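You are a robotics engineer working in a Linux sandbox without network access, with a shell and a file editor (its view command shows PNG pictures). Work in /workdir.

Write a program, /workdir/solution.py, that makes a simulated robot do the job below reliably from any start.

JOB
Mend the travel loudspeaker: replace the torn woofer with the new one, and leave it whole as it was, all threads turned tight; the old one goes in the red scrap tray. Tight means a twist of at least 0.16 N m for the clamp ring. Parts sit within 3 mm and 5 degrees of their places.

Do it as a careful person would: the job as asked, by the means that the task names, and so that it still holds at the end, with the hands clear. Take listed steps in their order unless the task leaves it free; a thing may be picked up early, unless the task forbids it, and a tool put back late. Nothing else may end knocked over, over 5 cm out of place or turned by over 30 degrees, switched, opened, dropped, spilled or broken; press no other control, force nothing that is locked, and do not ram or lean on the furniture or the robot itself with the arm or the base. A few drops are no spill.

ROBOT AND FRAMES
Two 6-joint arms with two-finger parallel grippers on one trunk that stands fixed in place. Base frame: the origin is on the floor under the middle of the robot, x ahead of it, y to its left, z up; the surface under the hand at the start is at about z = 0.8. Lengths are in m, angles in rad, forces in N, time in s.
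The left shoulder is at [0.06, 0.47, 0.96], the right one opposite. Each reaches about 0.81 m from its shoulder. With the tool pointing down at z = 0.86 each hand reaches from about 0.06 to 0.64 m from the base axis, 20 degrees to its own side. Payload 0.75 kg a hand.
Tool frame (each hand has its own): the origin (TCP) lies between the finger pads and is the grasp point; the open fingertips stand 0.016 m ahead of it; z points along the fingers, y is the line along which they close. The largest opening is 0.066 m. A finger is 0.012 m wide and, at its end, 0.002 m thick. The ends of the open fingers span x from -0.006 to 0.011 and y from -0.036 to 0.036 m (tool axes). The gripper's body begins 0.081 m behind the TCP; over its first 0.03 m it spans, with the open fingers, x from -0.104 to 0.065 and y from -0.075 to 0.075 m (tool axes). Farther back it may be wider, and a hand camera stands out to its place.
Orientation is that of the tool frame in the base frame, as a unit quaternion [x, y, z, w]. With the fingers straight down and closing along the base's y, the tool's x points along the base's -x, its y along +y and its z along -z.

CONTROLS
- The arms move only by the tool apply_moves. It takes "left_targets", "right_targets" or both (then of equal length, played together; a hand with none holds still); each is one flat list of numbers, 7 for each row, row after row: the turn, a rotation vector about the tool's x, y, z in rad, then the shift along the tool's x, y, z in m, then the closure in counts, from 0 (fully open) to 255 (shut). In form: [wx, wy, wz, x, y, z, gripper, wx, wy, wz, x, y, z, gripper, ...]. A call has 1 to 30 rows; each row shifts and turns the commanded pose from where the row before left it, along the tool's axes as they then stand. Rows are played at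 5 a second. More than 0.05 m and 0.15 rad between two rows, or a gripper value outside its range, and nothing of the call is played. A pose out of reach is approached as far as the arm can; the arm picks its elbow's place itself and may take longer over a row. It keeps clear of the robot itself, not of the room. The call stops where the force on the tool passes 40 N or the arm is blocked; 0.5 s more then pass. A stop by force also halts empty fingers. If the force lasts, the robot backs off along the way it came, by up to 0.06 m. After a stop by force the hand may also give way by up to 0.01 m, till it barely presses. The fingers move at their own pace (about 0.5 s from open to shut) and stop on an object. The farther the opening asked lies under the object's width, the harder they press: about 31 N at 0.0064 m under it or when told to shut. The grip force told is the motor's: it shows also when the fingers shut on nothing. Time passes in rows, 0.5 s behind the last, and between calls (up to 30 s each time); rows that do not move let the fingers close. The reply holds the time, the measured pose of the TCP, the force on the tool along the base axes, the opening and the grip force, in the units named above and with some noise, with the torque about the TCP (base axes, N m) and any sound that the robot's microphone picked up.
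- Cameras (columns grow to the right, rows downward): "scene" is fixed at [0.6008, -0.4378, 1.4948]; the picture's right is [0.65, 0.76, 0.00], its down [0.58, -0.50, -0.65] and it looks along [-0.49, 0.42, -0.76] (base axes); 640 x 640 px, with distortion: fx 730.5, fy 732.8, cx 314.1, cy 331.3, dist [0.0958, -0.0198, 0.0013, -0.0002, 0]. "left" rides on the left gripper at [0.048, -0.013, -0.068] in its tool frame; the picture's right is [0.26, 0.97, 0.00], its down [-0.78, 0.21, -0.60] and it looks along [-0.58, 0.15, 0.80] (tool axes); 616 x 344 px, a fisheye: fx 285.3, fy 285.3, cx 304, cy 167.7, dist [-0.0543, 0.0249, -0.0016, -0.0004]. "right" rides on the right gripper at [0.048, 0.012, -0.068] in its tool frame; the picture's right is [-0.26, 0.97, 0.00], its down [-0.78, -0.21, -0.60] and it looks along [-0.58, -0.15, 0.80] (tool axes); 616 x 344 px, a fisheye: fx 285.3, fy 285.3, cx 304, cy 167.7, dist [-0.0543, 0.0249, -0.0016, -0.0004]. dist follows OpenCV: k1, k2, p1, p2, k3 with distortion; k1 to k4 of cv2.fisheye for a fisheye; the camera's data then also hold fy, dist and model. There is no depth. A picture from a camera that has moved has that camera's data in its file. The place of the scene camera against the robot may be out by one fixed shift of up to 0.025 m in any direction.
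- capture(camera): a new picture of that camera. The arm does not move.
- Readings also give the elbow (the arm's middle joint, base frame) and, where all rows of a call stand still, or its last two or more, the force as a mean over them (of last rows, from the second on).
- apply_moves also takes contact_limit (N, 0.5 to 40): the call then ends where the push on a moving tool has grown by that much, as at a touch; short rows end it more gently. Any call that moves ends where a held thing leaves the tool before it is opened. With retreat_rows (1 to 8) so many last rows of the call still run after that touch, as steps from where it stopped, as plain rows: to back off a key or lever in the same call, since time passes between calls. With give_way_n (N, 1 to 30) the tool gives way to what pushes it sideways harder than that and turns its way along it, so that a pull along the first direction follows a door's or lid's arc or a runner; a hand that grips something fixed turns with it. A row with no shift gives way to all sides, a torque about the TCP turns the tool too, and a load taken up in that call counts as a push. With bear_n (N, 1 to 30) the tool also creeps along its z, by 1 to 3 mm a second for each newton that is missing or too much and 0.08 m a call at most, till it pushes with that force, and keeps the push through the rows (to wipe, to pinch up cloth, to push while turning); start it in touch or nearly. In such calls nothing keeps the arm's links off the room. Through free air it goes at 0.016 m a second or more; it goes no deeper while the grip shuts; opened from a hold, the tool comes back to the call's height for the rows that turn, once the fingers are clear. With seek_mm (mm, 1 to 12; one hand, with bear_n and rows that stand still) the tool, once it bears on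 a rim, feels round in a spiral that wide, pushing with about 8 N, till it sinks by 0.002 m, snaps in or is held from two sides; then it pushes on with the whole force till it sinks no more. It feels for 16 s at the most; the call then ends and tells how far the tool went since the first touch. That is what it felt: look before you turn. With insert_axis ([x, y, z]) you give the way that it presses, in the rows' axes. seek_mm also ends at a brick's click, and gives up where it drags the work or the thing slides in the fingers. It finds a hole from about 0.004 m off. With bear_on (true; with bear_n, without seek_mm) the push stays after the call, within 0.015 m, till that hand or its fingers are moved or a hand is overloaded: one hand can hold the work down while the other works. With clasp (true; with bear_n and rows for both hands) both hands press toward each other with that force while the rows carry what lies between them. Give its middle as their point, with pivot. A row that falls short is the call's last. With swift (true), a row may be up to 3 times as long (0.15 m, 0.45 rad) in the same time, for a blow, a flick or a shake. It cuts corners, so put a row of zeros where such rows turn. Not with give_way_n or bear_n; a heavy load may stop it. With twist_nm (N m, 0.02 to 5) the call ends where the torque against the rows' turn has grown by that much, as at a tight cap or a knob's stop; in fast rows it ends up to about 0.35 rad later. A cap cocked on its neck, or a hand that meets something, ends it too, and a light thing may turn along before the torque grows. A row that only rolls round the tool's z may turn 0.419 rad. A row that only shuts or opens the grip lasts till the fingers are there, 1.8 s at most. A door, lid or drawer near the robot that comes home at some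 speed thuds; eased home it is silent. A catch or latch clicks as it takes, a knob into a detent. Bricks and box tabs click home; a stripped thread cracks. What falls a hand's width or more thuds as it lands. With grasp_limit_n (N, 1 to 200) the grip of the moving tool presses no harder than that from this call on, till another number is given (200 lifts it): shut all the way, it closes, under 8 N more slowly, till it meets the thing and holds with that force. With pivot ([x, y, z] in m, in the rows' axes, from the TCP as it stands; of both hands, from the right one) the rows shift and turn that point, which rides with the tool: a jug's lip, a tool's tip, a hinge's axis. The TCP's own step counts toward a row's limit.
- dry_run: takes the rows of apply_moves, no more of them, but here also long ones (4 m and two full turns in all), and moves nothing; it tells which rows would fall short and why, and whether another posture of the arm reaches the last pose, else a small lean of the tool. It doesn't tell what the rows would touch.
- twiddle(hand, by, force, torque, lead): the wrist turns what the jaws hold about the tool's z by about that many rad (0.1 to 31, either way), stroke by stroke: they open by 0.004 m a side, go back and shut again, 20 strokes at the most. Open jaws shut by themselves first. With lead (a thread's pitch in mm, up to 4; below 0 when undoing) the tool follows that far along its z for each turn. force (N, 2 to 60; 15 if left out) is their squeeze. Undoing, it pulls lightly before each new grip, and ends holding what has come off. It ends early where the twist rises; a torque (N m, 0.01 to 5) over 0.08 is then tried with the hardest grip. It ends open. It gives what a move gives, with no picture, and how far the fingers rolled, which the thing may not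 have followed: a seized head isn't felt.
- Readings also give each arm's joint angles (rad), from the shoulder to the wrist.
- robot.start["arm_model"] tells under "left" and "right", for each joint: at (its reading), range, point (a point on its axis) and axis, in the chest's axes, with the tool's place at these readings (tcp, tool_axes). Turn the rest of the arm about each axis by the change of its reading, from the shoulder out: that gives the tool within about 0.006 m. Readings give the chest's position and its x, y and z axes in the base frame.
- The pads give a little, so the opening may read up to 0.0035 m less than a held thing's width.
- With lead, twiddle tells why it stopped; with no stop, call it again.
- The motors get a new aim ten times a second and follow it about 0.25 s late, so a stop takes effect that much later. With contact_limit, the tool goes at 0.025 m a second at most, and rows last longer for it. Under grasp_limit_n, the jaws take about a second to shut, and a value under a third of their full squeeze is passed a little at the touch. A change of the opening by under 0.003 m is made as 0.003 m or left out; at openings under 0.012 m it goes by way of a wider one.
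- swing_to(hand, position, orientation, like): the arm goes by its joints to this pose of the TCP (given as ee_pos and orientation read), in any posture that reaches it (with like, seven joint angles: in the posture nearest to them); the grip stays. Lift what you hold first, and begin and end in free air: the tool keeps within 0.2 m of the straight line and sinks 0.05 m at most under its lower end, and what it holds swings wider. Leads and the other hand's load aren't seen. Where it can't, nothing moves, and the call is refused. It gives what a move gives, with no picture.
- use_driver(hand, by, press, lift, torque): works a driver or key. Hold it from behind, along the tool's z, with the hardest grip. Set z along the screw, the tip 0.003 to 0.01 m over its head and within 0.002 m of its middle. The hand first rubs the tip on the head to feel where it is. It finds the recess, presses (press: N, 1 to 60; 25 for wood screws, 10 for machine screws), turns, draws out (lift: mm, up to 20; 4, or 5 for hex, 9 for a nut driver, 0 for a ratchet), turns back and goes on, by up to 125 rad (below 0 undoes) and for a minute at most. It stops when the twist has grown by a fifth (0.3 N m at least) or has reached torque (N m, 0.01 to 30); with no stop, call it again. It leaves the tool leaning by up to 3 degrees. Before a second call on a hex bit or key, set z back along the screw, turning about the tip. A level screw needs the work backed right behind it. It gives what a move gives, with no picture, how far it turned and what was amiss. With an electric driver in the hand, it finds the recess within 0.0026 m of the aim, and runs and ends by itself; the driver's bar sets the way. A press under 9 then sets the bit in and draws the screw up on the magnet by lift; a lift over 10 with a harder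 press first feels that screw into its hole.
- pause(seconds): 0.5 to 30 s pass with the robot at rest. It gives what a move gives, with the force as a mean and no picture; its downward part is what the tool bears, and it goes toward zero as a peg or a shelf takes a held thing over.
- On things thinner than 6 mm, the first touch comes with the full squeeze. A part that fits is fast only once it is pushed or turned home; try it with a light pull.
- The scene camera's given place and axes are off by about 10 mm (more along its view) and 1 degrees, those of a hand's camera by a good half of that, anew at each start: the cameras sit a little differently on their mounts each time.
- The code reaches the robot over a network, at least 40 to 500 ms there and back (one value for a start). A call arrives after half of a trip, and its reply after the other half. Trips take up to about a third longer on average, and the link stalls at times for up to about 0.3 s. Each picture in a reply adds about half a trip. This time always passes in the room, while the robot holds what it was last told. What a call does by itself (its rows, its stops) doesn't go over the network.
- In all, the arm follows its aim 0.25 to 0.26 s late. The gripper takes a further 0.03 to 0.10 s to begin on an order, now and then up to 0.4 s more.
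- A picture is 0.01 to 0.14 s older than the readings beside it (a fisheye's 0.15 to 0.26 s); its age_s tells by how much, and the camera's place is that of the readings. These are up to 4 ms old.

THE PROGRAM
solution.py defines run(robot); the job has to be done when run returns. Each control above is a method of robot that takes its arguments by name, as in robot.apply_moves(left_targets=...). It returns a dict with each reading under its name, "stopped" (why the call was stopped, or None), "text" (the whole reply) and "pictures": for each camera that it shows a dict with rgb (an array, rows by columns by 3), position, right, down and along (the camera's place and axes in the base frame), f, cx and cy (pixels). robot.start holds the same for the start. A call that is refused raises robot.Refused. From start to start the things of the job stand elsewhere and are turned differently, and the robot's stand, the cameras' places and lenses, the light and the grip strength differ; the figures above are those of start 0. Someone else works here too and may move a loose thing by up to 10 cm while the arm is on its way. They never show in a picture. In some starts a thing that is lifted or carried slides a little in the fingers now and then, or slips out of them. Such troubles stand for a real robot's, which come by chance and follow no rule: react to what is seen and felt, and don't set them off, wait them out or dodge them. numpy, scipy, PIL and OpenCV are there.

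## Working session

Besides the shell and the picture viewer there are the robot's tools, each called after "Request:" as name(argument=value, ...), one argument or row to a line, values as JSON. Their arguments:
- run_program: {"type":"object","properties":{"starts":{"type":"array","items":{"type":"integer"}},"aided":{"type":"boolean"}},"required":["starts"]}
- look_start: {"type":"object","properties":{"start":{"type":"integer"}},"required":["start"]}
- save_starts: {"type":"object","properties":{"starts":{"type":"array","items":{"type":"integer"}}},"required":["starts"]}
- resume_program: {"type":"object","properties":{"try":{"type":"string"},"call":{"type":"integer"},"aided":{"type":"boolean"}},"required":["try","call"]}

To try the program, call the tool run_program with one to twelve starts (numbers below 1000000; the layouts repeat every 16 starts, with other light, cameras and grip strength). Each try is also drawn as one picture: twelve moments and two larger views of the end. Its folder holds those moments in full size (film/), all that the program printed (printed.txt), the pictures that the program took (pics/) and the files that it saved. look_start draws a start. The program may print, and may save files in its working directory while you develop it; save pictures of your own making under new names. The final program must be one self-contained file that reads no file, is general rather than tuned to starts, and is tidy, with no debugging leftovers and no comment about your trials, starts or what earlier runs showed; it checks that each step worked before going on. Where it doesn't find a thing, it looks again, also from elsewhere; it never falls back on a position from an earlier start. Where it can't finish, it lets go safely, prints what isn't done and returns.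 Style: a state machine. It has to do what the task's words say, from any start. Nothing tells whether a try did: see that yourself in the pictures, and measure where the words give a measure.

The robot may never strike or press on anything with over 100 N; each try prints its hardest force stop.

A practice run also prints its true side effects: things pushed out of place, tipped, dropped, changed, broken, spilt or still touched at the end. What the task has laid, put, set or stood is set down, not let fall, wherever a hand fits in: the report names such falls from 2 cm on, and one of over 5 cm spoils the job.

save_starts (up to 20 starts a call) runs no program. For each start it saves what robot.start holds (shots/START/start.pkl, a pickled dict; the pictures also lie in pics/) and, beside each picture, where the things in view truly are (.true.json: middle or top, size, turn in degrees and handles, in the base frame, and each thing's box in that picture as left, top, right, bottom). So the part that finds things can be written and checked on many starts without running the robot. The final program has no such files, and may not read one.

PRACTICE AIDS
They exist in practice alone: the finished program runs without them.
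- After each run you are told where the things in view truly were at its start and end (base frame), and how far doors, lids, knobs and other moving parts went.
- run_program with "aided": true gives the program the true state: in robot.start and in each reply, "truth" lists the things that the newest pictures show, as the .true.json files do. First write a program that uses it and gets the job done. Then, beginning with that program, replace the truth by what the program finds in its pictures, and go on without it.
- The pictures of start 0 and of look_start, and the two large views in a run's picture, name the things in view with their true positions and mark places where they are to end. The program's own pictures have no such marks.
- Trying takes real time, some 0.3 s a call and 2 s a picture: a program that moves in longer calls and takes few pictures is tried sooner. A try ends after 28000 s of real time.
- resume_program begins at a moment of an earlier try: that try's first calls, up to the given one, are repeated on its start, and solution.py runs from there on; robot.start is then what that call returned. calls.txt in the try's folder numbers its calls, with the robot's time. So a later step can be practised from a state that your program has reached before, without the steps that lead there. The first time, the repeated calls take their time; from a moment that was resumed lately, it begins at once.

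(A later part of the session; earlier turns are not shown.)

```bash
cd /workdir; cat dev/src/30_things.py dev/src/35_strays.py
```

```text
# ---------------------------------------------------------------- the loudspeaker's case
# Its frame stands on the bench under the woofer's axis, with x toward the label.

CASE_ENDS = (-0.035, 0.097)
CASE_HALF_WIDTH = 0.031
CASE_CORNER = 0.0092
CASE_TOP = 0.042
CASE_BEVEL = 0.0018
CASE_FOOT = 0.005
LABEL = (0.035, 0.093, -0.008, 0.026)
CASE_MIDDLE = X * 0.031


def rounded_rim(x0, x1, half_width, corner):
    """Points round a rectangle with rounded corners, and their outward normals."""
    x0, x1, y = x0 + corner, x1 - corner, half_width - corner
    corners = np.array([[x1, y, 0], [x0, y, 0], [x0, -y, 0], [x1, -y, 0]])
    cores, normals = [], []
    for index in range(4):
        first, last = corners[index], corners[(index + 1) % 4]
        for share in np.linspace(0, 1, 8)[1:-1]:
            cores.append(first)
            normals.append(about_z((index + share) * np.pi / 2)[:, 0])
        for share in np.linspace(0, 1, int(np.linalg.norm(last - first) / 0.0024)):
            cores.append(first + share * (last - first))
            normals.append(about_z((index + 1) * np.pi / 2)[:, 0])
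    return np.array(cores) + np.array(normals) * corner, np.array(normals)


def label_rim():
    x0, x1, y0, y1 = LABEL
    corners = np.array([[x1, y1, CASE_TOP], [x0, y1, CASE_TOP], [x0, y0, CASE_TOP], [x1, y0, CASE_TOP]])
    points, normals = [], []
    for index, count in enumerate((30, 18, 30, 18)):
        first, last = corners[index], corners[(index + 1) % 4]
        points.append(first + np.linspace(0.06, 0.94, count)[:, None] * (last - first))
        normals.append(np.tile(np.cross(Z, unit(last - first)), (count, 1)))
    return np.concatenate(points), np.concatenate(normals)


def case_outline(outermost, screens=()):
    """The case's silhouette and its label's border, less what its outermost part and the parts in `screens` hide."""
    rim, rim_normals = rounded_rim(*CASE_ENDS, CASE_HALF_WIDTH, CASE_CORNER)
    label, label_normals = label_rim()

    def outline(view, frame):
        eye = apply(inverse(frame), view.frame[:3, 3])
        aside = ((eye - rim) * rim_normals).sum(1)
        slope = np.arctan2(np.maximum(-aside, 0), eye[2] - CASE_TOP)[:, None]
        top = rim + Z * CASE_TOP + CASE_BEVEL * ((np.cos(slope) - 1) * rim_normals + (np.sin(slope) - 1) * Z)
        points = np.r_[np.where(aside[:, None] > 0, rim + Z * CASE_FOOT, top), label]
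        normals = np.r_[rim_normals, label_normals]
        hidden = behind(eye, points, pose(), outermost.radius + 0.002, CASE_TOP + 0.002, outermost.seat + 0.004)
        for part, top in screens:
            hidden |= behind(eye, points, inverse(frame) @ top, part.radius + 0.002, -part.height - 0.001, 0.001)
        points, normals = points[~hidden], normals[~hidden]
        return [Contour(points, np.cross(Z, normals), normals, view.colour[..., 0], view.teal, view.pale, blind=view.dark)]
    return outline


def turned_about(frame, point, yaw):
    return frame @ pose(point) @ flat_pose(0, 0, 0, yaw) @ pose(-point)


def search_case(view, outline, guess, reach, height, yaw):
    """Find the case within about `reach`, `height` (m) and `yaw` (rad) of the guess."""
    frames = [turned_about(guess, CASE_MIDDLE, angle) for angle in span(yaw, 0.09)]
    shifts = grid(span(reach, 0.005), span(reach, 0.005), span(height, 0.012))
    frame = search_outline(view, frames, outline, shifts, 0.004)
    frames = [turned_about(frame, CASE_MIDDLE, angle) for angle in span(0.06, 0.03)]
    shifts = grid(span(0.006, 0.0015), span(0.006, 0.0015), span(min(height, 0.008), 0.004))
    return search_outline(view, frames, outline, shifts, 0.0018)


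def find_case(view, outline):
    """The case anywhere in the picture, from its teal patches."""
    patches = cv2.morphologyEx((view.teal > 0.5).astype(np.uint8), cv2.MORPH_CLOSE, np.ones((7, 7)))
    _, _, stats, centres = cv2.connectedComponentsWithStats(patches)
    found = []
    for index in 1 + np.argsort(-stats[1:, cv2.CC_STAT_AREA])[:5]:
        place = view.on_level(centres[index], TABLE + 0.03)
        if stats[index, cv2.CC_STAT_AREA] < 150 or not in_work_area(place):
            continue
        guess = flat_pose(*place[:2], TABLE) @ pose(-CASE_MIDDLE)
        start = search_case(view, outline, guess, 0.04, 0.0, np.pi)
        seen = fit_outline(view, start, outline, spread(0.02, 0.02, 1.5, 8))
        if seen and seen.support >= 70:
            found.append(seen)
    return max(found, key=lambda seen: seen.support, default=None)


def in_work_area(place):
    return 0.12 < place[0] < 0.75 and abs(place[1]) < 0.55


# ---------------------------------------------------------------- the loose parts
# Their frames stand at the middle of their top face.

@dataclass(frozen=True)
class Part:
    name: str
    radius: float
    height: float
    seat: float = 0.0       # the height of its top over the bench, when it is in its place
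    grip: float = 0.0       # how far below its top the fingertips take it


GRILLE = Part("grille", 0.029, 0.0205, 0.0625, 0.0165)
RING = Part("clamp ring", 0.0255, 0.016, 0.059, 0.012)
TORN = Part("torn woofer", 0.02, 0.025, 0.056, 0.0055)
NEW = Part("new woofer", 0.02, 0.025, 0.056, 0.0065)
TRAY = Part("scrap tray", 0.05, 0.024)
SPEAKER = Part("loudspeaker", 0.066, CASE_TOP)
NECK = Part("neck", 0.022, 0.006, 0.048, 0.0045)
TRAY_FLOOR = 0.004
THREAD_LENGTH = 0.0045
THREAD_PITCH = 0.0015
ROUND = circle(72)


def facing(view, frame, points, normals):
    """Which points of an upright wall face the camera."""
    return ((apply(inverse(frame), view.frame[:3, 3]) - points) * normals).sum(1) > 0


def wall_outline(view, frame, rim, normals, depth, *images):
    """A wall's silhouette: its top edge on the far side, its foot on the near side."""
    points = rim - Z * depth * facing(view, frame, rim, normals)[:, None]
    return Contour(points, np.cross(Z, normals), normals, *images)


def circle_outline(radius, depth, *images, normals=ROUND):
    return Contour(normals * radius - Z * depth, np.cross(Z, normals), normals, *images)


def ring_outline(view, frame):
    """Those edges of the ring's top face behind which no wall shows: the far rim, and the near side of the hole."""
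    far = ROUND[~facing(view, frame, ROUND * 0.04, ROUND)]
    near = ROUND[facing(view, frame, ROUND * 0.0, ROUND)]
    return [circle_outline(RING.radius, 0.0, -view.warmth, view.orange, 1 - view.orange, normals=far),
            circle_outline(0.0172, 0.0, view.warmth, 1 - view.orange, view.orange, normals=near)]


def new_outline(view, frame):
    return [circle_outline(0.01425, 0.0015, -view.warmth, view.yellow, 1 - view.yellow)]


def tray_outline(view, frame):
    rim, normals = rounded_rim(-TRAY.radius, TRAY.radius, TRAY.radius, 0.008)
    return [wall_outline(view, frame, rim, normals, TRAY.height - 0.002, -view.warmth, view.red, 1 - view.red)]


OUTLINES = {RING: ring_outline, NEW: new_outline, TRAY: tray_outline}


def see_part(view, part, guess, reach, height=0.001, tilt=1.0):
    """The part within `reach` of the guess, at about its height (m) and tilt (degrees); or None."""
    if part is GRILLE:
        return see_grille(view, guess, reach) or see_grille(view, guess, reach, bright=True)
    outline, start = OUTLINES[part], guess
    height = min(height, 0.001) if part is NEW else height      # its cone is too small to tell the distance
    turns, fine = (span(np.pi / 4, 0.13), 0.003) if part is TRAY else ([0.0], 0.0015)
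    for wide, step, width in ((reach, 2.4 * fine, 1.4 * fine), (min(reach, 0.006), 0.8 * fine, fine)):
        shifts = grid(span(wide, step), span(wide, step), span(2 * height, 0.005) if height > 0.002 else [0.0])
        shifts = shifts[view.shows(view.pixels(start[:3, 3] + shifts), -20)]
        if not len(shifts):
            return None
        start = search_outline(view, [start @ flat_pose(0, 0, 0, yaw) for yaw in turns], outline, shifts, width)
        turns = np.array(turns)[abs(np.array(turns)) < 0.01]
    best = None
    for shift in np.r_[[0 * X], circle(4) * 0.003]:
        seen = fit_outline(view, shifted(start, shift), outline, spread(0.01, height, tilt, 10))
        if seen and (not best or seen.support > best.support):
            best = seen
        if best and best.share > 0.8:
            break
    return best if best and best.support >= 36 and best.share > (0.7 if part is RING else 0.55) else None


def spot_part(view, part, height):
    """Sightings of the part anywhere in the picture, standing upright with its top at that height."""
    if part is GRILLE:
        blue = view.colour[..., 2]
        marks = cv2.blur(cv2.morphologyEx(blue, cv2.MORPH_BLACKHAT, np.ones((7, 7))) * view.neutral, (15, 15)) > 0.07
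    else:
        marks = {RING: view.orange, NEW: view.yellow, TRAY: view.red}[part] > 0.5
    _, _, stats, centres = cv2.connectedComponentsWithStats(marks.astype(np.uint8))
    found = []
    for index in 1 + np.argsort(-stats[1:, cv2.CC_STAT_AREA])[:20]:
        place = view.on_level(centres[index], height)
        size = (part.radius * view.focal[0] / np.linalg.norm(place - view.frame[:3, 3])) ** 2 * np.pi
        if in_work_area(place) and 0.12 < stats[index, cv2.CC_STAT_AREA] / size < 3:
            found.append(see_part(view, part, pose(place), 0.8 * part.radius))
    return sorted((seen for seen in found if seen and seen.share > 0.75), key=lambda seen: -seen.support)


# ---------------------------------------------------------------- the grille's holes

HOLE_PITCH = 0.0042
HOLE_REACH = 5.8
SIXTH = np.exp(1j * np.pi / 3)
LATTICE = grid(np.arange(-14, 15), np.arange(-14, 15)) @ [1, SIXTH]


def hole_spots(view, bright):
    """The middles of dark spots; with `bright`, also of those through which the bench shines."""
    blue = view.rgb[..., 2]
    if bright:
        face = cv2.medianBlur(view.rgb.astype(np.uint8), 17).astype(np.float32)
        depth = ndimage.gaussian_filter(np.minimum(abs(view.rgb - face).max(2) / (face.max(2) + 12), 0.3), 1.3) * 2.5
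    else:
        around = cv2.morphologyEx(blue, cv2.MORPH_CLOSE, cv2.getStructuringElement(cv2.MORPH_ELLIPSE, (11, 11)))
        depth = ndimage.gaussian_filter((around - blue) / (around + 12), 0.5)
    peaks = np.argwhere((depth == ndimage.maximum_filter(depth, 5)) & (depth > 0.22))
    spots, window = peaks[:, ::-1].astype(float), grid(span(3, 0.5), span(3, 0.5))
    window = window[np.linalg.norm(window, axis=1) <= 3]
    for _ in range(4):
        values = sample(depth, spots[:, None] + window)
        weight = np.clip(values - 0.5 * values.max(1, keepdims=True), 1e-9, None)
        spots += weight @ window / weight.sum(1, keepdims=True)
    return spots[view.shows(spots, 4)]


def number_holes(places):
    """Lattice coordinates of spots given as complex places, and which spots lie on the lattice."""
    steps = places[:, None] - places
    close = (abs(steps) > 0.55 * HOLE_PITCH) & (abs(steps) < 1.4 * HOLE_PITCH)
    order = (close * (steps / (abs(steps) + 1e-9)) ** 6).sum(1)
    order = (abs(steps) < 2.5 * HOLE_PITCH) @ order
    seed = abs(order).argmax()
    if abs(order[seed]) < 25:
        return None
    near = abs(steps[seed]) < 2.5 * HOLE_PITCH
    guess = (places - places[seed]) / (abs(steps)[near][close[near]].mean() * np.exp(1j * np.angle(order[seed]) / 6))
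    x, y = guess.real, guess.imag
    for radius in (1.9, 3.2, 5, 8, 12):
        numbers = LATTICE[abs(guess[:, None] - LATTICE).argmin(1)]
        good = (abs(guess - numbers) < 0.28) & (abs(numbers) < radius)
        terms = np.stack([x * 0 + 1, x, y] + ([x * x, x * y, y * y] if radius > 4 else []), 1)
        guess = terms @ np.linalg.lstsq(terms[good], numbers[good], rcond=None)[0]
    good = (abs(guess - numbers) < 0.2) & ((close & good).sum(1) >= 2)
    counts = (abs(numbers[good, None] - LATTICE) < HOLE_REACH).sum(0)
    if np.sort(counts)[-2] > counts.max() - 2:
        return None
    numbers = numbers - LATTICE[counts.argmax()]
    return numbers, good & (abs(numbers) < HOLE_REACH)


def see_grille(view, guess, reach, bright=False):
    """The grille's pose from its holes, at the one of its six equal turns nearest the guess."""
    spots = hole_spots(view, bright)
    back = inverse(guess)
    eye, rays = apply(back, view.frame[:3, 3]), view.rays(spots) @ back[:3, :3].T
    places = (eye + rays * eye[2] / np.maximum(-rays[:, 2:], 1e-3))[:, :2] @ [1, 1j]
    near = abs(places) < HOLE_REACH * HOLE_PITCH + reach
    numbered = number_holes(places[near]) if near.sum() >= 40 else None
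    if numbered is None:
        return None
    numbers, good = numbered
    numbers, places, spots = numbers[good], places[near][good], spots[near][good]
    scale, middle = np.polyfit(numbers, places, 1)
    numbers = numbers * np.exp(1j * (np.angle(scale) - wrap(np.angle(scale), np.pi / 3))) * HOLE_PITCH
    holes = np.repeat(np.c_[numbers.real, numbers.imag, np.zeros(len(numbers))], 2, axis=0)
    frame = guess @ flat_pose(middle.real, middle.imag, 0, wrap(np.angle(scale), np.pi / 3))
    for cutoff in (40, 4, 1.2):
        frame, covariance, miss = adjust(view, frame, frame, spread(1, 1, 90, 90), apply(frame, holes),
                                         np.tile(np.eye(2), (len(spots), 1)), np.repeat(spots, 2, axis=0), cutoff, 0.0)
    support = int((np.linalg.norm(miss.reshape(-1, 2), axis=1) < 0.7).sum())
    return Sighting(frame, covariance / 16, support, support / 121) if support >= 50 else None


# ---------------------------------------------------------------- parts in any pose
# A part is a solid of revolution. Each band of its profile runs on to a corner (radius, depth in mm) and has a look.

WOOFER_BODY = [(20, 0, "black"), (20, 6, "black"), (14, 15, "black"), (13, 15.2, "metal"), (13, 24.8, "metal"), (0, 25, "metal")]
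PROFILES = {GRILLE: [(0, 0.2, None), (25, 0, "holes"), (29, 0.2, "metal"), (29, 20.5, "metal"), (27, 20.3, "metal"),
                     (27, 2, "metal"), (0, 1.8, "holes")],
            RING: [(17.2, 0.2, None), (25.5, 0, "orange"), (25.5, 16, "knurl"), (22.4, 15.8, "orange"), (22.4, 3.2, "knurl"),
                   (17.2, 3, "knurl"), (17.2, 0.2, "knurl")],
            NEW: [(0, 0, None), (5.7, 1.7, "black"), (14.25, 1.5, "yellow"), *WOOFER_BODY],
            TORN: [(0, 1.7, None), (15, 1.5, "paper"), *WOOFER_BODY]}
TELLING = {GRILLE: ["holes"], RING: ["orange"], NEW: ["black", "yellow"], TORN: ["black"]}
LEAST_MATCH = {GRILLE: (0.17, -0.3), RING: (0.2, -0.03), NEW: (0.0, -0.03), TORN: (0.0, -0.03)}
LINES = (np.ones((1, 11)), np.ones((11, 1)), np.eye(9), np.eye(9)[::-1])
BENCH_EDGE = 0.2
MAGNET_RADIUS = 0.0143     # as the fingers meet it, next to the basket
RESTING_TILTS = np.radians([0, 67, 90, 180])
ALL_AXES = np.concatenate([circle(int(32 * np.sin(tilt)) + 1) * np.sin(tilt) + Z * np.cos(tilt) for tilt in np.linspace(0, np.pi, 17)])
MAP_STEP = 0.004
MAP_SHAPE = (140, 260)
MAP = grid(*(np.arange(count) * MAP_STEP for count in MAP_SHAPE), [0.0]) + [0.16, -0.52, TABLE]     # points all over the bench


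def evidence(view, look):
    """For each pixel, how far it speaks for (up to 1) or against (down to -1) a surface with that look."""
    brightness = view.smooth.max(0)
    if look in ("orange", "yellow"):
        return 2 * getattr(view, look) - 1
    if look == "knurl":
        return np.maximum(2 * view.orange - 1, view.dull * (1 - view.teal) * (1 - view.red) - 1.1)
    if look == "holes":
        blue = view.colour[..., 2]
        around = np.min([cv2.morphologyEx(blue, cv2.MORPH_CLOSE, line.astype(np.uint8)) for line in LINES], axis=0)
        return 2 * ramp(cv2.blur((around - blue) / (around + 0.1), (11, 11)), 0.012, 0.04) * (1 - view.teal) * (1 - view.red) - 1
    plain = ramp(view.saturation, 0.45, 0.3) * (1 - view.teal)
    if look == "black":
        return 2 * plain * ramp(brightness, 0.75, 0.35) - 1
    if look == "paper":
        return plain * (1 + 0.6 * ramp(brightness, 0.95, 0.75)) - 1
    return plain * (0.95 + 0.2 * ramp(brightness, 1.0, 0.8)) - 1


def first_band(profile, eyes, rays):
    """The number of the band that each ray meets first, or 0; eyes and rays are in the part's frame, in mm."""
    (ex, ey, ez), (rx, ry, rz) = np.moveaxis(eyes, -1, 0), np.moveaxis(rays, -1, 0)
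    flat, cross, aside = rx * rx + ry * ry, ex * rx + ey * ry, ex * ex + ey * ey
    nearest, band = np.full(rx.shape, np.inf), np.zeros(rx.shape, int)
    for index, ((r0, d0, _), (r1, d1, _)) in enumerate(zip(profile, profile[1:]), 1):
        slope = (r1 - r0) / (d0 - d1)
        radius, growth = r0 + slope * (ez + d0), slope * rz
        a, b = flat - growth * growth, cross - radius * growth
        square = b * b - a * (aside - radius * radius)
        root = np.sqrt(np.abs(square))
        for distance in ((-b - root) / a, (-b + root) / a):
            hit = (square > 0) & (distance < nearest) & (abs(ez + distance * rz + (d0 + d1) / 2) < abs(d1 - d0) / 2)
            nearest[hit], band[hit] = distance[hit], index
    return band


def axes_along(up):
    """Axes with this z, and with a level y; for one direction or a stack of them."""
    side = unit(np.cross(Z, up) + Y * 1e-9)
    return np.stack([np.cross(side, up), side, up], -1)


def extent(part, up):
    """How far the part reaches below and above the middle of its top face, when its axis points along `up`."""
    radii, depths = np.array([corner[:2] for corner in PROFILES[part]]).T * 1e-3
    rise, lean = np.asarray(up)[..., 2:], np.linalg.norm(np.asarray(up)[..., :2], axis=-1, keepdims=True)
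    return (radii * lean + depths * rise).max(-1), (radii * lean - depths * rise).max(-1)


def middle_of(part, frame):
    return apply(frame, -Z * part.height / 2)


def upright(frame):
    return tilt_of(frame) < np.radians(12)


def foot_of(part, frame):
    """The height of the part's lowest point."""
    return frame[2, 3] - extent(part, frame[:3, 2])[0]


def on_case(part, frame):
    return foot_of(part, frame) > TABLE + 0.028


def resting(part, point, tilt=0.0):
    """The poses, all round, in which the part rests on the point with that tilt."""
    poses = []
    for heading, signed in grid(HEADINGS, [tilt, -tilt]) if tilt else grid(HEADINGS[::2], [0.0]):
        axes = about_z(heading) @ about_y(signed)
        poses.append(pose(point + axes[:, 2] * [1, 1, 0] * part.height / 2 + Z * extent(part, axes[:, 2])[0], axes))
    return poses


class Window:
    """A square bundle of a view's rays round a point, with what their pixels say for each look of a part and for edges."""

    def __init__(self, view, part, point, half, count):
        self.part, self.point, self.count, self.pitch = part, point, count, 2 * half / (count - 1)
        self.eye = view.frame[:3, 3]
        self.axes = axes_along(unit(point - self.eye))
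        points = apply(pose(point, self.axes), grid(*[np.linspace(-half, half, count)] * 2, [0.0]))
        self.rays, pixels = unit(points - self.eye), view.pixels(points).reshape(count, count, 2)
        blur = 0.45 * self.pitch * view.focal[0] / np.linalg.norm(point - self.eye)
        looks = list(dict.fromkeys(look for _, _, look in PROFILES[part]))
        self.faces = np.array([looks.index(look) for _, _, look in PROFILES[part]])
        votes = [sample(cv2.GaussianBlur(evidence(view, look), (0, 0), blur), pixels) for look in looks[1:]]
        shades = np.log([sample(cv2.GaussianBlur(shade, (0, 0), blur), pixels) + 0.1 for shade in cv2.split(view.colour)])
        steps = [np.tanh(np.linalg.norm(shades - np.roll(shades, -1, axis), axis=0) / 0.5) - 0.35 for axis in (1, 2)]
        self.shown = view.shows(pixels) * sample(view.clear, pixels)
        self.images = np.r_[np.minimum(votes, 0.4), steps] * self.shown
        size = part.radius / self.pitch
        self.weights = np.r_[np.full(len(votes), 1 / (np.pi * size ** 2)), [1 / (8 * size)] * 2]

    def layers(self, middles, ups):
        """For each pose of the part, where its looks and its edges would show."""
        axes = axes_along(ups)
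        eyes = np.einsum("hi,hij->hj", self.eye - middles - ups * self.part.height / 2, axes)[:, None] * 1e3
        faces = self.faces[first_band(PROFILES[self.part], eyes, self.rays @ axes)].reshape(-1, self.count, self.count)
        return np.stack([faces == face for face in range(1, self.faces.max() + 1)]
                        + [faces != np.roll(faces, -1, axis) for axis in (1, 2)], 1)

    def score(self, middles, ups):
        return (self.layers(middles, ups) * self.images).sum((2, 3)) @ self.weights

    def scan(self, middles, ups):
        """Rough scores for many places (columns) with each axis (rows), got by sliding its layers over the window."""
        layers = self.layers(self.point, ups)[..., ::-1, ::-1] * self.weights[:, None, None]
        maps = signal.fftconvolve(layers, self.images[None], "same", axes=(2, 3)).sum(1)
        cells = (middles - self.point) @ self.axes[:, :2] / self.pitch + self.count // 2
        return np.array([sample(image.T, places) for image, places in zip(maps, cells)])

    def match(self, middle, up):
        """The mean vote for the part's looks, and the vote for its edges that holds on three quarters of its sides."""
        layers = self.layers(middle[None], up[None])[0]
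        cells = np.indices(layers.shape[1:]).T - np.mean(np.nonzero(layers[:-2].any(0)), axis=1)
        sectors = (np.angle(cells @ [1, 1j]).T * 4 / np.pi).round().astype(int) % 8
        votes, weights = layers * self.images, layers * self.shown + 1e-6
        edges, counts = (np.bincount(sectors.ravel(), image[-2:].sum(0).ravel(), 8) for image in (votes, weights))
        return votes[:-2].sum() / weights[:-2].sum(), np.sort((edges - 0.3) / (counts + 3))[2]


def locate(views, part, guess, reach, any_tilt=True):
    """The pose within about `reach` of the guess, resting on what that rests on, that best explains the views; or None."""
    centre = middle_of(part, guess)
    low, high = (TABLE + 0.03, TABLE + 0.06) if on_case(part, guess) else (foot_of(part, guess),) * 2

    def rest_height(ups):
        return extent(part, ups)[0] - ups[:, 2] * part.height / 2

    def leaning(ups):
        return 0.2 * np.minimum(abs(np.arccos(ups[:, 2:].clip(-1, 1)) - RESTING_TILTS).min(1), 0.25)

    ups = ALL_AXES if any_tilt else guess[None, :3, 2]
    places = grid(centre[0] + span(reach, 0.002), centre[1] + span(reach, 0.002), np.arange(low, high + 0.001, 0.007))
    places = places[places[:, 0] > min(BENCH_EDGE, centre[0])]
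    middles = places + Z * rest_height(ups)[:, None, None]
    scores = np.mean([Window(view, part, centre, 1.3 * part.radius + reach, 49).scan(middles, ups) for view in views], axis=0)
    best = np.argsort(leaning(ups) - scores.max(1))[:30]
    middles, ups = middles[best, scores[best].argmax(1)], ups[best]
    windows = [Window(view, part, middles[0], 1.3 * part.radius + 0.008, 41) for view in views]
    random = np.random.default_rng(0)
    for stage, scatter in enumerate(0.7 ** np.arange(6)):
        picks = random.integers(len(middles), size=200)
        middles = np.r_[middles, middles[picks] + random.normal(0, 0.002 * scatter, (len(picks), 3))]
        ups = np.r_[ups, unit(ups[picks] + random.normal(0, (0.12 if any_tilt else 0.03) * scatter, (len(picks), 3)))]
        foot = middles[:, 2] - rest_height(ups)
        score = np.mean([window.score(middles, ups) for window in windows], axis=0)
        best = np.argsort(20 * abs(foot - foot.clip(low, high)) + leaning(ups) - score)[:20 - 3 * stage]
        middles, ups = middles[best], ups[best]
    match = np.mean([window.match(middles[0], ups[0]) for window in windows], axis=0)
    return placed(middles[0], axes_along(ups[0]), -Z * part.height / 2) if all(match > LEAST_MATCH[part]) else None


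def identify(views, part, guess):
    """The pose of a part that may lie anyhow: from its sharp marks where its top faces up, else from its whole shape."""
    frame = locate(views, part, guess, 0.025)
    rough = guess if frame is None else frame
    if part is TORN or (part is RING and tilt_of(rough) > 0.7):
        return frame
    starts = [pose(middle_of(part, rough) + Z * part.height / 2)] + [rough] * bool(0.1 < tilt_of(rough) < 0.7)
    for view in views:
        for start in starts:
            seen = see_part(view, part, start, 0.012, 0.003, 6)
            if seen and seen.share > 0.75 and seen.frame[2, 3] > TABLE + part.height - 0.007:
                return seen.frame
    return frame


def likely_places(view, part):
    """Points on the bench at which the view shows a patch of the part's size and look."""
    points = MAP + Z * 0.015
    pixels = view.pixels(points)
    image = cv2.GaussianBlur(np.max([evidence(view, look) for look in TELLING[part]], axis=0), (0, 0), 1.0)
    shown = (view.shows(pixels) * sample(view.clear, pixels)).reshape(MAP_SHAPE)
    plan, size = sample(image, pixels).reshape(MAP_SHAPE) * shown, part.radius / MAP_STEP
    inner, outer = (ndimage.gaussian_filter(plan, width) / (ndimage.gaussian_filter(shown, width) + 0.05)
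                    for width in (0.7 * size, 2 * size))
    patch = (inner - outer) * shown
    return points[((patch == ndimage.maximum_filter(patch, int(2 * size))) & (patch > 0.25)).ravel()]
```

```bash
cd /workdir; cat dev/src/40_arm.py dev/src/45_space.py dev/src/50_cell.py
```

```text
# ---------------------------------------------------------------- the arms

FRICTION_BAND = np.array([2.5, 18.5, 4.5, 2.5, 4.5, 3.0]) * 1e-3   # how far a joint trails its aim
LEAST_STEP = np.array([1.5, 3.0, 2.0, 2.0, 2.0, 6.0]) * 1e-3
STIFFNESS = np.array([130.0, 150.0, 370.0, 40.0, 95.0, 40.0])      # N m per rad
WRIST_ROLL = np.eye(6)[5]
WIDEST = 0.066


class Trouble(Exception):
    """A step did not work; the job goes on from what is then seen."""


class Arm:
    """One arm: its readings, the error of those readings, and moves that allow for joint friction."""

    def __init__(self, robot, name, start):
        self.robot, self.name = robot, name
        self.side = 1 if name == "left" else -1
        self.signs = np.array([-self.side, 1, 1, -self.side, 1, -self.side])
        shoulder = np.array(start["arm_model"][name]["point"][1]) @ np.array(start["chest axes"])
        self.chain = Chain(shoulder + start["chest position"])
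        self.error = np.zeros(9)        # joint offsets, then a shift of the whole arm
        self.other = None
        self.closure = 0.0
        self.heard = ""
        self.read(start)
        self.aim = self.q.copy()
        self.stated_mount = inverse(self.chain.forward(self.q)) @ View(start["pictures"][name]).frame
        self.mount = self.stated_mount

    def read(self, reply):
        self.q = np.delete(reply[self.name + "_joint angles"], 2) * self.signs
        self.refine(pose(reply[self.name + "_ee_pos"], Rotation.from_quat(reply[self.name + "_orientation"]).as_matrix()))
        self.opening = reply[self.name + "_grip_width"]
        self.force = np.array(reply[self.name + "_force"])
        self.torque = np.array(reply[self.name + "_ft_torque"])

    def refine(self, read_tool):
        """The stated tool pose is steadier than the stated joint angles."""
        weight = np.array([1, 1, 1, 0.2, 0.2, 0.2])
        rows = self.chain.jacobian(self.q) * weight[:, None]
        miss = gap(read_tool, self.chain.forward(self.q)) * weight
        self.q = self.q + np.linalg.solve(rows.T @ rows + 1e-4 * np.eye(6), rows.T @ miss)

    def tool(self, q=None):
        """Where the tool truly is at these joint readings."""
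        return shifted(self.chain.forward((self.q if q is None else q) + self.error[:6]), self.error[6:])

    def joints_for(self, tool, near=None):
        """The joint readings at which the tool truly has that pose, or None."""
        q = self.chain.solve(shifted(tool, -self.error[6:]), None if near is None else near + self.error[:6])
        return None if q is None else q - self.error[:6]

    def sag(self, q):
        lever = np.linalg.norm((self.chain.forward(q)[:3, 3] - self.chain.shoulder)[:2])
        return np.array([0, 0.047 * lever, 0.007, 0, 0, 0])

    def picture(self):
        return self.robot.capture(camera=self.name)["pictures"][self.name]

    def look(self):
        view = View(self.picture(), self.tool() @ self.mount)
        mask_fingers(view, self.tool(), self.opening)
        return view

    def command(self, method, **arguments):
        reply = getattr(self.robot, method)(**arguments)
        self.read(reply)
        self.other.read(reply)
        self.heard += str(reply.get("heard") or "")
        return reply

    def anchor(self, aim):
        """Command these joint aims outright; rows are relative, and their small errors add up."""
        aim = np.clip(aim, JOINT_LOW + 0.02, JOINT_HIGH - 0.02)
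        tool = self.chain.forward(aim)
        try:
            self.command("swing_to", hand=self.name, position=tool[:3, 3].tolist(),
                         orientation=Rotation.from_matrix(tool[:3, :3]).as_quat().tolist(),
                         like=np.insert(aim * self.signs, 2, 0.0).tolist())
            self.aim = aim
        except self.robot.Refused:      # a swing wants more room round the other hand than rows do
            self.play([aim])

    def relax(self):
        """Command the pose at which the arm is at rest where it stands."""
        self.anchor(self.q - self.sag(self.q))

    def play(self, aims, rest=0, **options):
        """Send the commanded pose through these joint aims; tells whether the twist limit ended the move."""
        aims = list(aims) + [aims[-1]] * rest
        rows, last, ends = [], self.aim, []
        for aim in aims:
            step = gap(self.chain.forward(aim), self.chain.forward(last))
            count = int(max(np.linalg.norm(step[:3]) / 0.045, abs(aim - last).max() / 0.14, np.linalg.norm(step[3:]) / 0.14)) + 1
            if np.allclose(aim[:5], last[:5], rtol=0, atol=1e-9):
                count = int(abs(aim[5] - last[5]) / 0.3) + 1
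            ends += list(np.linspace(last, aim, count + 1)[1:])
            last = aim
        for first, second in zip([self.aim] + ends, ends):
            step = inverse(self.chain.forward(first)) @ self.chain.forward(second)
            rows.append([*turn_vector(step[:3, :3]), *step[:3, 3], self.closure])
        for index in range(0, len(rows), 30):
            targets = {self.name + "_targets": np.ravel(rows[index:index + 30]).tolist()}
            reply = self.command("apply_moves", **targets, **options)
            self.aim = ends[index:index + 30][-1]
            if reply["stopped"]:
                self.aim, self.other.aim = self.q.copy(), self.other.q.copy()
                if "torque" in reply["stopped"]:
                    self.relax()
                    return True
                raise Trouble(f"the {self.name} arm was {reply['stopped'].split(';')[0]}")
            if "out of reach" in reply["text"]:
                raise Trouble(f"the {self.name} arm fell short")
        return False

    def follow(self, path, rest=0):
        """Take the joints along the path, each aimed ahead by the band in which friction holds it."""
        lead, last, aims = np.zeros(6), self.q, []
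        for q in path:
            moves = abs(q - last) > LEAST_STEP
            lead, last = np.where(moves, np.sign(q - last) * FRICTION_BAND, lead), np.where(moves, q, last)
            if not aims and len(path) > 1:
                aims.append(self.q + lead - self.sag(self.q))
            aims.append(q + lead - self.sag(q))
        self.play(aims, rest)

    def line(self, tool, step=0.02, start=None):
        """Joint readings along a straight way to that pose, or None where the arm can't follow it."""
        q = self.q if start is None else start
        first = self.tool(q)
        way = gap(tool, first)
        count = int(max(np.linalg.norm(way[:3]) / step, np.linalg.norm(way[3:]) / 0.12)) + 1
        path = []
        for share in np.linspace(0, 1, count + 1)[1:]:
            q = self.joints_for(nudge(first, way * share), q)
            if joint_room(q) < 0.02:
                return None
            path.append(q)
        return path

    def move(self, tool, step=0.02, rest=0):
        path = self.line(tool, step)
        if path is None:
            raise Trouble(f"the {self.name} arm can't reach its next pose")
        self.follow(path, rest)

    def settle(self, tool, across=0.001, height=0.0015):
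        """Move to the pose and trim, with as few joints as will do, until the tool is there."""
        self.anchor(self.aim)
        self.move(tool, step=0.004, rest=1)
        allowed = np.r_[across, across, height, np.radians([0.9, 0.9, 2.0])]
        lead, last, calm = np.zeros(6), np.zeros(6), False
        for slack in np.r_[np.ones(8), np.linspace(1, 2.5, 14)]:
            miss = gap(tool, self.tool()) / allowed
            there = max(np.hypot(*miss[:2]), abs(miss[2]), np.hypot(*miss[3:5]), abs(miss[5])) < slack + 0.25 * calm
            if there and calm:
                return
            if there:       # a joint that is still aimed ahead would creep on
                neutral = self.q - self.sag(self.q)
                self.play([np.clip(self.aim, neutral - FRICTION_BAND / 2, neutral + FRICTION_BAND / 2)], rest=1)
            else:
                step = self.trim(self.chain.jacobian(self.q + self.error[:6]) / allowed[:, None], miss)
                lead = np.where(step * last > 0, lead + 0.6 * step, 0.8 * np.sign(step) * FRICTION_BAND)
                self.play([self.q + step + lead - self.sag(self.q)], rest=1)
                last = step
            calm = there
        raise Trouble(f"the {self.name} hand doesn't get to its place")

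    @staticmethod
    def trim(rows, miss):
        """The joint step that best makes up the miss, given that each joint it moves adds its own scatter."""
        def outcome(used):
            step = np.zeros(6)
            step[used] = np.linalg.lstsq(rows[:, used], miss, rcond=None)[0]
            return ((rows @ step - miss) ** 2).sum() + 0.4 * ((rows * LEAST_STEP)[:, used] ** 2).sum(), step
        choices = grid(*[[False, True]] * 6)[1:]
        return min(map(outcome, choices), key=lambda found: found[0])[1]

    def set_opening(self, opening, force=200):
        self.closure = float(np.clip(255 * (1 - opening / WIDEST), 0, 255))
        self.play([self.aim], grasp_limit_n=force)

    def grip(self):
        """Shut the fingers softly, so that they centre what they meet, and then firmly."""
        self.set_opening(0.0, force=4)
        self.play([self.aim], rest=1, grasp_limit_n=200)

    def release(self):
        """Open by degrees and with a light downward push, so that nothing drops or is jolted."""
        self.push(-Z * 3)
        self.set_opening(min(self.opening + 0.004, WIDEST))
        self.set_opening(WIDEST)

    def holds(self, part):
        radii = (part.radius, MAGNET_RADIUS) if part in (NEW, TORN) else (part.radius,)
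        return self.closure > 0 and any(abs(self.opening + 0.0015 - 2 * radius) < 0.003 for radius in radii)

    def push(self, force, point=None, torques=(0 * Z,)):
        """Make the tool, which something holds where it is, push with that force, through each of the torques."""
        give = self.chain.jacobian(self.q + self.error[:6], point).T / STIFFNESS[:, None]
        self.play([self.q - self.sag(self.q) + give @ np.r_[force, torque] for torque in torques], rest=1)

    def roll_to(self, angle):
        self.play([self.aim + WRIST_ROLL * (angle - self.q[5])], rest=1)

    def roll_friction(self):
        """The twist that the wrist reads when it rolls clockwise in free air."""
        readings = []
        for _ in range(5):
            self.play([self.aim + WRIST_ROLL * 0.03], rest=1)
            readings.append(self.torque @ -self.tool()[:3, 2])
        return max(*readings, 0.0)

    def screw(self, centre, angle, step=0.13, **options):
        """Turn the hand clockwise about the upright through `centre`, keeping up its push."""
        tool, q, aims = self.tool(), self.q, []
        for turned in np.linspace(0, angle, int(abs(angle) / step) + 2)[1:]:
            q = self.joints_for(pose(centre) @ flat_pose(0, 0, 0, -turned) @ pose(-centre) @ tool, q)
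            if joint_room(q) < 0.02:
                raise Trouble(f"the {self.name} arm can't follow the turn")
            aims.append(self.aim + q - self.q)
        return self.play(aims, rest=1, **options)


# ---------------------------------------------------------------- room for the hands

TIP = np.array([0.0037, 0.0, 0.016])
TIP_CORNERS = np.array([[-0.001, 0.0, 0.016], [0.0085, 0.0, 0.016]])


@dataclass
class Solid:
    """An upright block with rounded corners."""
    owner: object
    frame: np.ndarray
    half: tuple
    corner: float
    top: float

    def distance(self, points):
        """How far the points are from its outline, as seen from above."""
        local = apply(inverse(self.frame), points)[..., :2]
        return np.linalg.norm(np.maximum(abs(local) - self.half, 0), axis=-1) - self.corner


def hand_balls(opening, camera):
    """Balls (x, y, z, radius) that cover the hand, in the tool frame; the four near the fingertips come last."""
    half = opening / 2
    body = [(0, -0.05, -0.105, 0.032), (0, 0, -0.105, 0.036), (0, 0.05, -0.105, 0.032), (0, 0, -0.155, 0.04),
            (0, 0, -0.205, 0.042), (-0.075, 0, -0.12, 0.038), (camera[0] + 0.006, camera[1], camera[2] - 0.008, 0.018)]
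    finger = [(0.002, 0.016, -0.058, 0.027), (0.002, 0.009, -0.027, 0.016), (0.003, 0.004, -0.006, 0.009),
              (0.0037, 0.001, 0.011, 0.005)]
    return np.array(body + [(x, side * (half + y), z, r) for x, y, z, r in finger for side in (-1, 1)])


def arm_balls(arm, q, opening):
    tool, points, _ = arm.chain.links(q + arm.error[:6])
    balls = hand_balls(opening, arm.mount[:3, 3])
    links = np.r_[np.linspace(points[1], points[2], 5), np.linspace(points[2], points[3], 6)[1:-1]]
    centres = np.r_[links, apply(tool, balls[:, :3])] + arm.error[6:]
    return np.c_[centres, np.r_[np.full(len(links), 0.045), balls[:, 3]]]


def ball_gap(first, second):
    """The least gap between two sets of balls; either may be a stack of sets."""
    offsets = first[..., :, None, :] - second[..., None, :, :]
    radii = first[..., :, None, 3] + second[..., None, :, 3]
    return (np.linalg.norm(offsets[..., :3], axis=-1) - radii).min((-1, -2))


def solid_gap(balls, solids):
    gaps = [np.hypot(np.maximum(solid.distance(balls[:, :3]), 0), np.maximum(balls[:, 2] - solid.top, 0)) for solid in solids]
    return (np.min(gaps, axis=0) - balls[:, 3]).min()


def lift_needed(balls, solids, floor, margin):
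    """How far the balls must rise to be above the floor, and clear of the solids by the margin."""
    lift = floor + balls[:, 3] - balls[:, 2]
    for solid in solids:
        overlap = (balls[:, 3] + margin) ** 2 - np.maximum(solid.distance(balls[:, :3]), 0) ** 2
        lift = np.maximum(lift, np.where(overlap > 0, solid.top + np.sqrt(abs(overlap)) - balls[:, 2], 0))
    return max(lift.max(), 0.0)


def hand_axes(heading, lean):
    """Fingers down and closing level, their tips leaning toward the heading."""
    return about_z(heading) @ about_y(np.pi - lean)


def heading_of(tool):
    return np.arctan2(-tool[0, 1], tool[1, 1])


def lowest_corner(axes, up=Z):
    return TIP_CORNERS[(TIP_CORNERS @ (up @ axes)).argmin()]


def grasp_pose(part, frame, axes, across=0.003):
    """The tool's pose when it holds the part by the end that faces it, `across` along the pads' width."""
    face, up = frame[:3, 3], frame[:3, 2]
    if up @ axes[:, 2] > 0:
        face, up = face - up * part.height, -up
    grip = part.grip if upright(frame) else max(part.grip, 0.0095)
    pad = np.array([across, 0.0, TIP[2] - grip / 2])
    return placed(face - up * (grip + (lowest_corner(axes, up) - pad) @ (up @ axes)), axes, pad)


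def held_frame(tool, frame):
    """The part's frame in the tool's. One that isn't upright counts as turned with its y along the tool's."""
    held = inverse(tool) @ frame
    return held if upright(frame) else held @ flat_pose(0, 0, 0, wrap(np.arctan2(-held[1, 0], held[1, 1]), np.pi))


def posture_ok(q, margin=0.1):
    return joint_room(q) > margin and q[2] > JOINT_LOW[2] + 0.3 and q[4] > 0.3 and abs(q[3]) < 1.5


# ---------------------------------------------------------------- what is known of the arms and the bench

ERROR_SPREAD = np.r_[np.radians([2.5, 1.0, 1.5, 3.5, 3.5, 3.0]), 0.004, 0.004, 0.003]
ROBOT_BASE = Solid(None, pose(), (BENCH_EDGE, 0.65), 0.0, TABLE + 0.035)


class Place(Enum):
    CASE = "seated in the speaker"
    BENCH = "on the bench, or loose on the speaker"
    TRAY = "in the tray"
    HAND = "in a hand"
    UNKNOWN = "out of sight"


class Cell:
    """Where the things are, and one Kalman filter over both arms' reading errors and the case's place."""

    def __init__(self, robot):
        self.robot = robot
        self.left, self.right = self.hands = [Hand(self, name) for name in ("left", "right")]
        self.left.other, self.right.other = self.right, self.left
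        self.case = None
        self.doubt = np.diag(np.r_[ERROR_SPREAD, ERROR_SPREAD, 0.02, 0.02, 0.05] ** 2)
        self.where = dict.fromkeys((SPEAKER, NEW, TRAY), Place.UNKNOWN) | dict.fromkeys((GRILLE, RING, TORN), Place.CASE)
        self.frames = {}
        self.handled = {RING}
        self.bare = np.zeros(len(MAP), bool)

    def case_may_have_moved(self, distance):
        self.doubt[18:, 18:] += np.diag([distance, distance, distance * 8]) ** 2

    def learn(self, arm, seen):
        """Take in a sighting of the case; returns the case's pose as that arm now places it."""
        in_tool = inverse(arm.tool()) @ seen.frame
        first = 9 * self.hands.index(arm)
        rows = np.zeros((6, 21))
        rows[:, first:first + 6] = -arm.chain.jacobian(arm.q + arm.error[:6], seen.frame[:3, 3])
        rows[:3, first + 6:first + 9] = -np.eye(3)
        rows[[0, 1, 5], [18, 19, 20]] = 1
        noise = seen.covariance + np.diag(spread(0.0005, 0.0005, 0.2, 0.25) ** 2)
        self.doubt[first:first + 9, first:first + 9] += np.diag((0.03 * ERROR_SPREAD) ** 2)
        miss = gap(seen.frame, self.case)
        if miss @ np.linalg.solve(rows @ self.doubt @ rows.T + noise, miss) > 30:
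            self.case_may_have_moved(0.1)
        total = rows @ self.doubt @ rows.T + noise
        if miss @ np.linalg.solve(total, miss) < 40:
            gain = self.doubt @ rows.T @ np.linalg.inv(total)
            change = gain @ miss
            self.doubt = self.doubt - gain @ rows @ self.doubt
            self.left.error, self.right.error = self.left.error + change[:9], self.right.error + change[9:18]
            self.case = nudge(self.case, np.array([*change[18:20], 0, 0, 0, change[20]]))
        return arm.tool() @ in_tool

    def case_outline(self, screens=()):
        return case_outline(self.outermost(), screens)

    def measure_case(self, view, reach, screens=()):
        """The best sighting of the case at its known place, else within about `reach`, else anywhere in the view."""
        outline = self.case_outline(screens)
        known = fit_outline(view, self.case, outline, spread(0.004, 0.003, 1.0, 3))
        searched = search_case(view, outline, self.case, reach, min(reach, 0.024), 8 * reach)
        fits = [known, fit_outline(view, searched, outline, spread(0.01, 0.25 * reach, 90 * reach, 6))]
        if not any(fit and fit.share > 0.55 for fit in fits):
            fits.append(find_case(view, outline))
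        fits = [fit for fit in fits if fit and fit.share > 0.4 and fit.support >= (30 if fit is known else 50)]
        seen = max(fits, key=lambda fit: fit.support * (1.25 if fit is known else 1), default=None)
        grille = seen and self.untouched(GRILLE) and see_grille(view, seen.frame @ pose(Z * GRILLE.seat), 0.012)
        if grille:
            foot = grille.frame @ pose(-Z * GRILLE.seat)
            foot = foot @ flat_pose(0, 0, 0, yaw_of(inverse(foot) @ seen.frame))
            tilt = np.degrees(np.sqrt(grille.covariance[3, 3] + grille.covariance[4, 4]))
            firm = fit_outline(view, foot, outline, spread(0.0003, 0.0003, tilt, 3), (3.5, 2.5))
            if firm and firm.support > 0.8 * seen.support:
                return firm
        return seen if seen and np.linalg.eigvalsh(seen.covariance[:3, :3]).max() < 0.0025 ** 2 else None

    def sight_case(self, arm, view, reach=0.012, screens=()):
        """The case's pose as measured in this view, whose own pose is brought up to date; or None."""
        seen = self.measure_case(view, reach, screens)
        if seen is None:
            return None
        neck = self.learn(arm, seen) @ pose(Z * NECK.seat)
        view.frame = arm.tool() @ arm.mount
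        arm.sightings += 1
        return levelled(neck) @ pose(-Z * NECK.seat)

    def scene(self):
        """A view from the scene camera, set right by the case where that shows in it."""
        view = View(self.robot.capture(camera="scene")["pictures"]["scene"])
        seen = find_case(view, self.case_outline()) if self.where[SPEAKER] is Place.BENCH else None
        if seen and np.linalg.norm(gap(self.case, seen.frame)[:3]) < 0.06:
            view.frame = shifted(view.frame, gap(self.case, seen.frame)[:3])
        return view

    def lose(self, part):
        self.where[part] = Place.UNKNOWN
        raise Trouble(f"the {part.name} is not where it was")

    def untouched(self, part):
        """Whether the part still sits in the case exactly as it was found."""
        return self.where[part] is Place.CASE and part not in self.handled

    def outermost(self):
        """The part that covers the others in the case."""
        return next((part for part in (GRILLE, RING, TORN, NEW) if self.where[part] is Place.CASE), NECK)

    def seat(self, part):
        return self.case @ pose(Z * part.seat)

    def frame_of(self, part):
        """Where the part was last known to be, or None."""
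        if part is SPEAKER:
            return self.case
        return self.seat(part) if part is NECK or self.where[part] is Place.CASE else self.frames.get(part)

    def note(self, part, frame):
        """Keep in mind that the part lies there, out of its seat."""
        if part is SPEAKER:
            self.where[part], self.case = Place.BENCH, flat_pose(*frame[:2, 3], TABLE, yaw_of(frame))
            self.case_may_have_moved(0.02)
            return
        self.where[part] = Place.BENCH
        if part is TRAY:
            frame = flat_pose(*frame[:2, 3], TABLE + TRAY.height, yaw_of(frame))
        elif not on_case(part, frame):
            frame = self.grounded(part, levelled(frame) if upright(frame) else frame)
            if self.in_tray(middle_of(part, frame)):
                self.where[part] = Place.TRAY
        self.frames[part] = frame

    def grounded(self, part, frame):
        """The pose, raised or lowered so that the part rests on the bench or on the tray's floor."""
        return shifted(frame, Z * (TABLE + TRAY_FLOOR * self.in_tray(middle_of(part, frame)) - foot_of(part, frame)))

    def astray(self, part):
        """Whether the part has fallen over, or lies loose on the speaker."""
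        return (part in PROFILES and self.where[part] in (Place.BENCH, Place.TRAY)
                and (not upright(self.frames[part]) or on_case(part, self.frames[part])))

    def taken(self, point, part):
        """Whether some other part is known to lie at the point."""
        return any(apart(point, self.frames[other][:3, 3]) < 0.025 for other in (GRILLE, RING, TORN, NEW)
                   if other is not part and self.where[other] in (Place.BENCH, Place.TRAY))

    def spot(self, view, part):
        """A sighting of the part standing anywhere on the bench, or None."""
        return next((seen for seen in spot_part(view, part, TABLE + part.height)
                     if (seen.support >= 100 if part is TRAY else not self.taken(seen.frame[:3, 3], part))), None)

    def clues(self, view, part):
        """Rough poses at which the view seems to show a part that may have fallen, those nearest its last place first."""
        if part is not TORN and (seen := self.spot(view, part)):
            yield self.grounded(part, levelled(seen.frame))
        starts = [self.grounded(part, pose(point)) for point in likely_places(view, part)]
        starts.append(self.case @ pose(X * 0.06 + Z * (CASE_TOP + part.height)))
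        if part.seat > self.outermost().seat:
            starts.append(shifted(self.seat(part), Z * 0.005))
        starts = [start for start in starts if view.shows(view.pixels(start[:3, 3]), 15)
                  and ROBOT_BASE.distance(start[:3, 3]) > 0 and not self.taken(start[:3, 3], part)]
        for start in sorted(starts, key=lambda start: apart(start[:3, 3], self.frames.get(part, self.case)[:3, 3]))[:5]:
            frame = locate([view], part, start, 0.025)
            if frame is not None and not self.taken(frame[:3, 3], part):
                yield start

    def notice(self, view):
        """Bring the places of the tray and the new woofer up to date, where they stand in this view."""
        for part in (TRAY, NEW):
            if self.where[part] in (Place.BENCH, Place.UNKNOWN) and part not in self.handled:
                if seen := self.spot(view, part):
                    self.note(part, seen.frame)

    def in_tray(self, point):
        return TRAY in self.frames and abs(apply(inverse(self.frames[TRAY]), point)[:2]).max() < TRAY.radius

    def solids(self, without=()):
        found = [ROBOT_BASE]
        if self.case is not None:
            outer = self.outermost()
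            half = (np.diff(CASE_ENDS)[0] / 2 - CASE_CORNER, CASE_HALF_WIDTH - CASE_CORNER)
            found += [Solid(SPEAKER, self.case @ pose(CASE_MIDDLE), half, CASE_CORNER, TABLE + CASE_TOP + 0.002),
                      Solid(NECK, self.case, (0, 0), outer.radius, TABLE + outer.seat + THREAD_LENGTH * (outer is RING))]
        for part, frame in self.frames.items():
            if part is TRAY and self.where[part] is Place.BENCH:
                found += [Solid(TRAY, frame @ flat_pose(0, 0, 0, side) @ pose(X * 0.048), (0, 0.048), 0.002, frame[2, 3])
                          for side in np.arange(4) * np.pi / 2]
            elif self.where[part] in (Place.BENCH, Place.TRAY):
                top = frame[2, 3] + extent(part, frame[:3, 2])[1]
                found.append(Solid(part, pose(middle_of(part, frame)), (0, 0), part.radius + 0.004 * self.astray(part), top))
        return [solid for solid in found if solid.owner not in without]

    def obstacles(self, part, frame):
        """What a hand has to keep clear of, when it holds the part there."""
        if apart(frame[:3, 3], self.case[:3, 3]) < 0.02:
            return self.solids([part, SPEAKER, NECK])
        return self.solids([part, SPEAKER] if on_case(part, frame) else [part])

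    def map_bench(self, view):
        """Mark as bare bench what looks bright and colourless in this view."""
        pixels = view.pixels(MAP)
        sight = MAP - view.frame[:3, 3]
        near = view.shows(pixels) & (np.linalg.norm(sight, axis=1) < 3 * view.frame[2, 3] - 3 * TABLE)
        self.bare |= near & (sample(view.smooth.min(0) * view.neutral, pixels) > 0.72)

    def bare_radius(self, bare):
        """For each place of the map, how far the bench is bare all round it."""
        bare = ndimage.binary_closing(bare.reshape(MAP_SHAPE))
        return ndimage.distance_transform_edt(bare).ravel() * MAP_STEP

    def free_spots(self, part, hands):
        """Places where the part can be set down for these hands, the handiest first."""
        room = np.min([solid.distance(MAP) for solid in self.solids([part])], axis=0) - part.radius
        bare = self.bare_radius(self.bare) - part.radius
        cost = apart(MAP, self.case[:3, 3]) + 3 * np.maximum(0.035 - room, 0) + 3 * np.maximum(0.02 - bare, 0)
        cost += 3 * np.maximum(0.05 + part.radius - ROBOT_BASE.distance(MAP), 0)
        for hand in hands:
            cost += 2 * np.maximum(hand.stretch(MAP) - 0.53, 0)
        cost[(room < 0.015) | (bare < 0.004)] = np.inf
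        while np.isfinite(cost.min()):
            spot = MAP[cost.argmin()]
            cost[apart(MAP, spot) < 0.02] = np.inf
            if not self.in_tray(spot):
                yield spot
```

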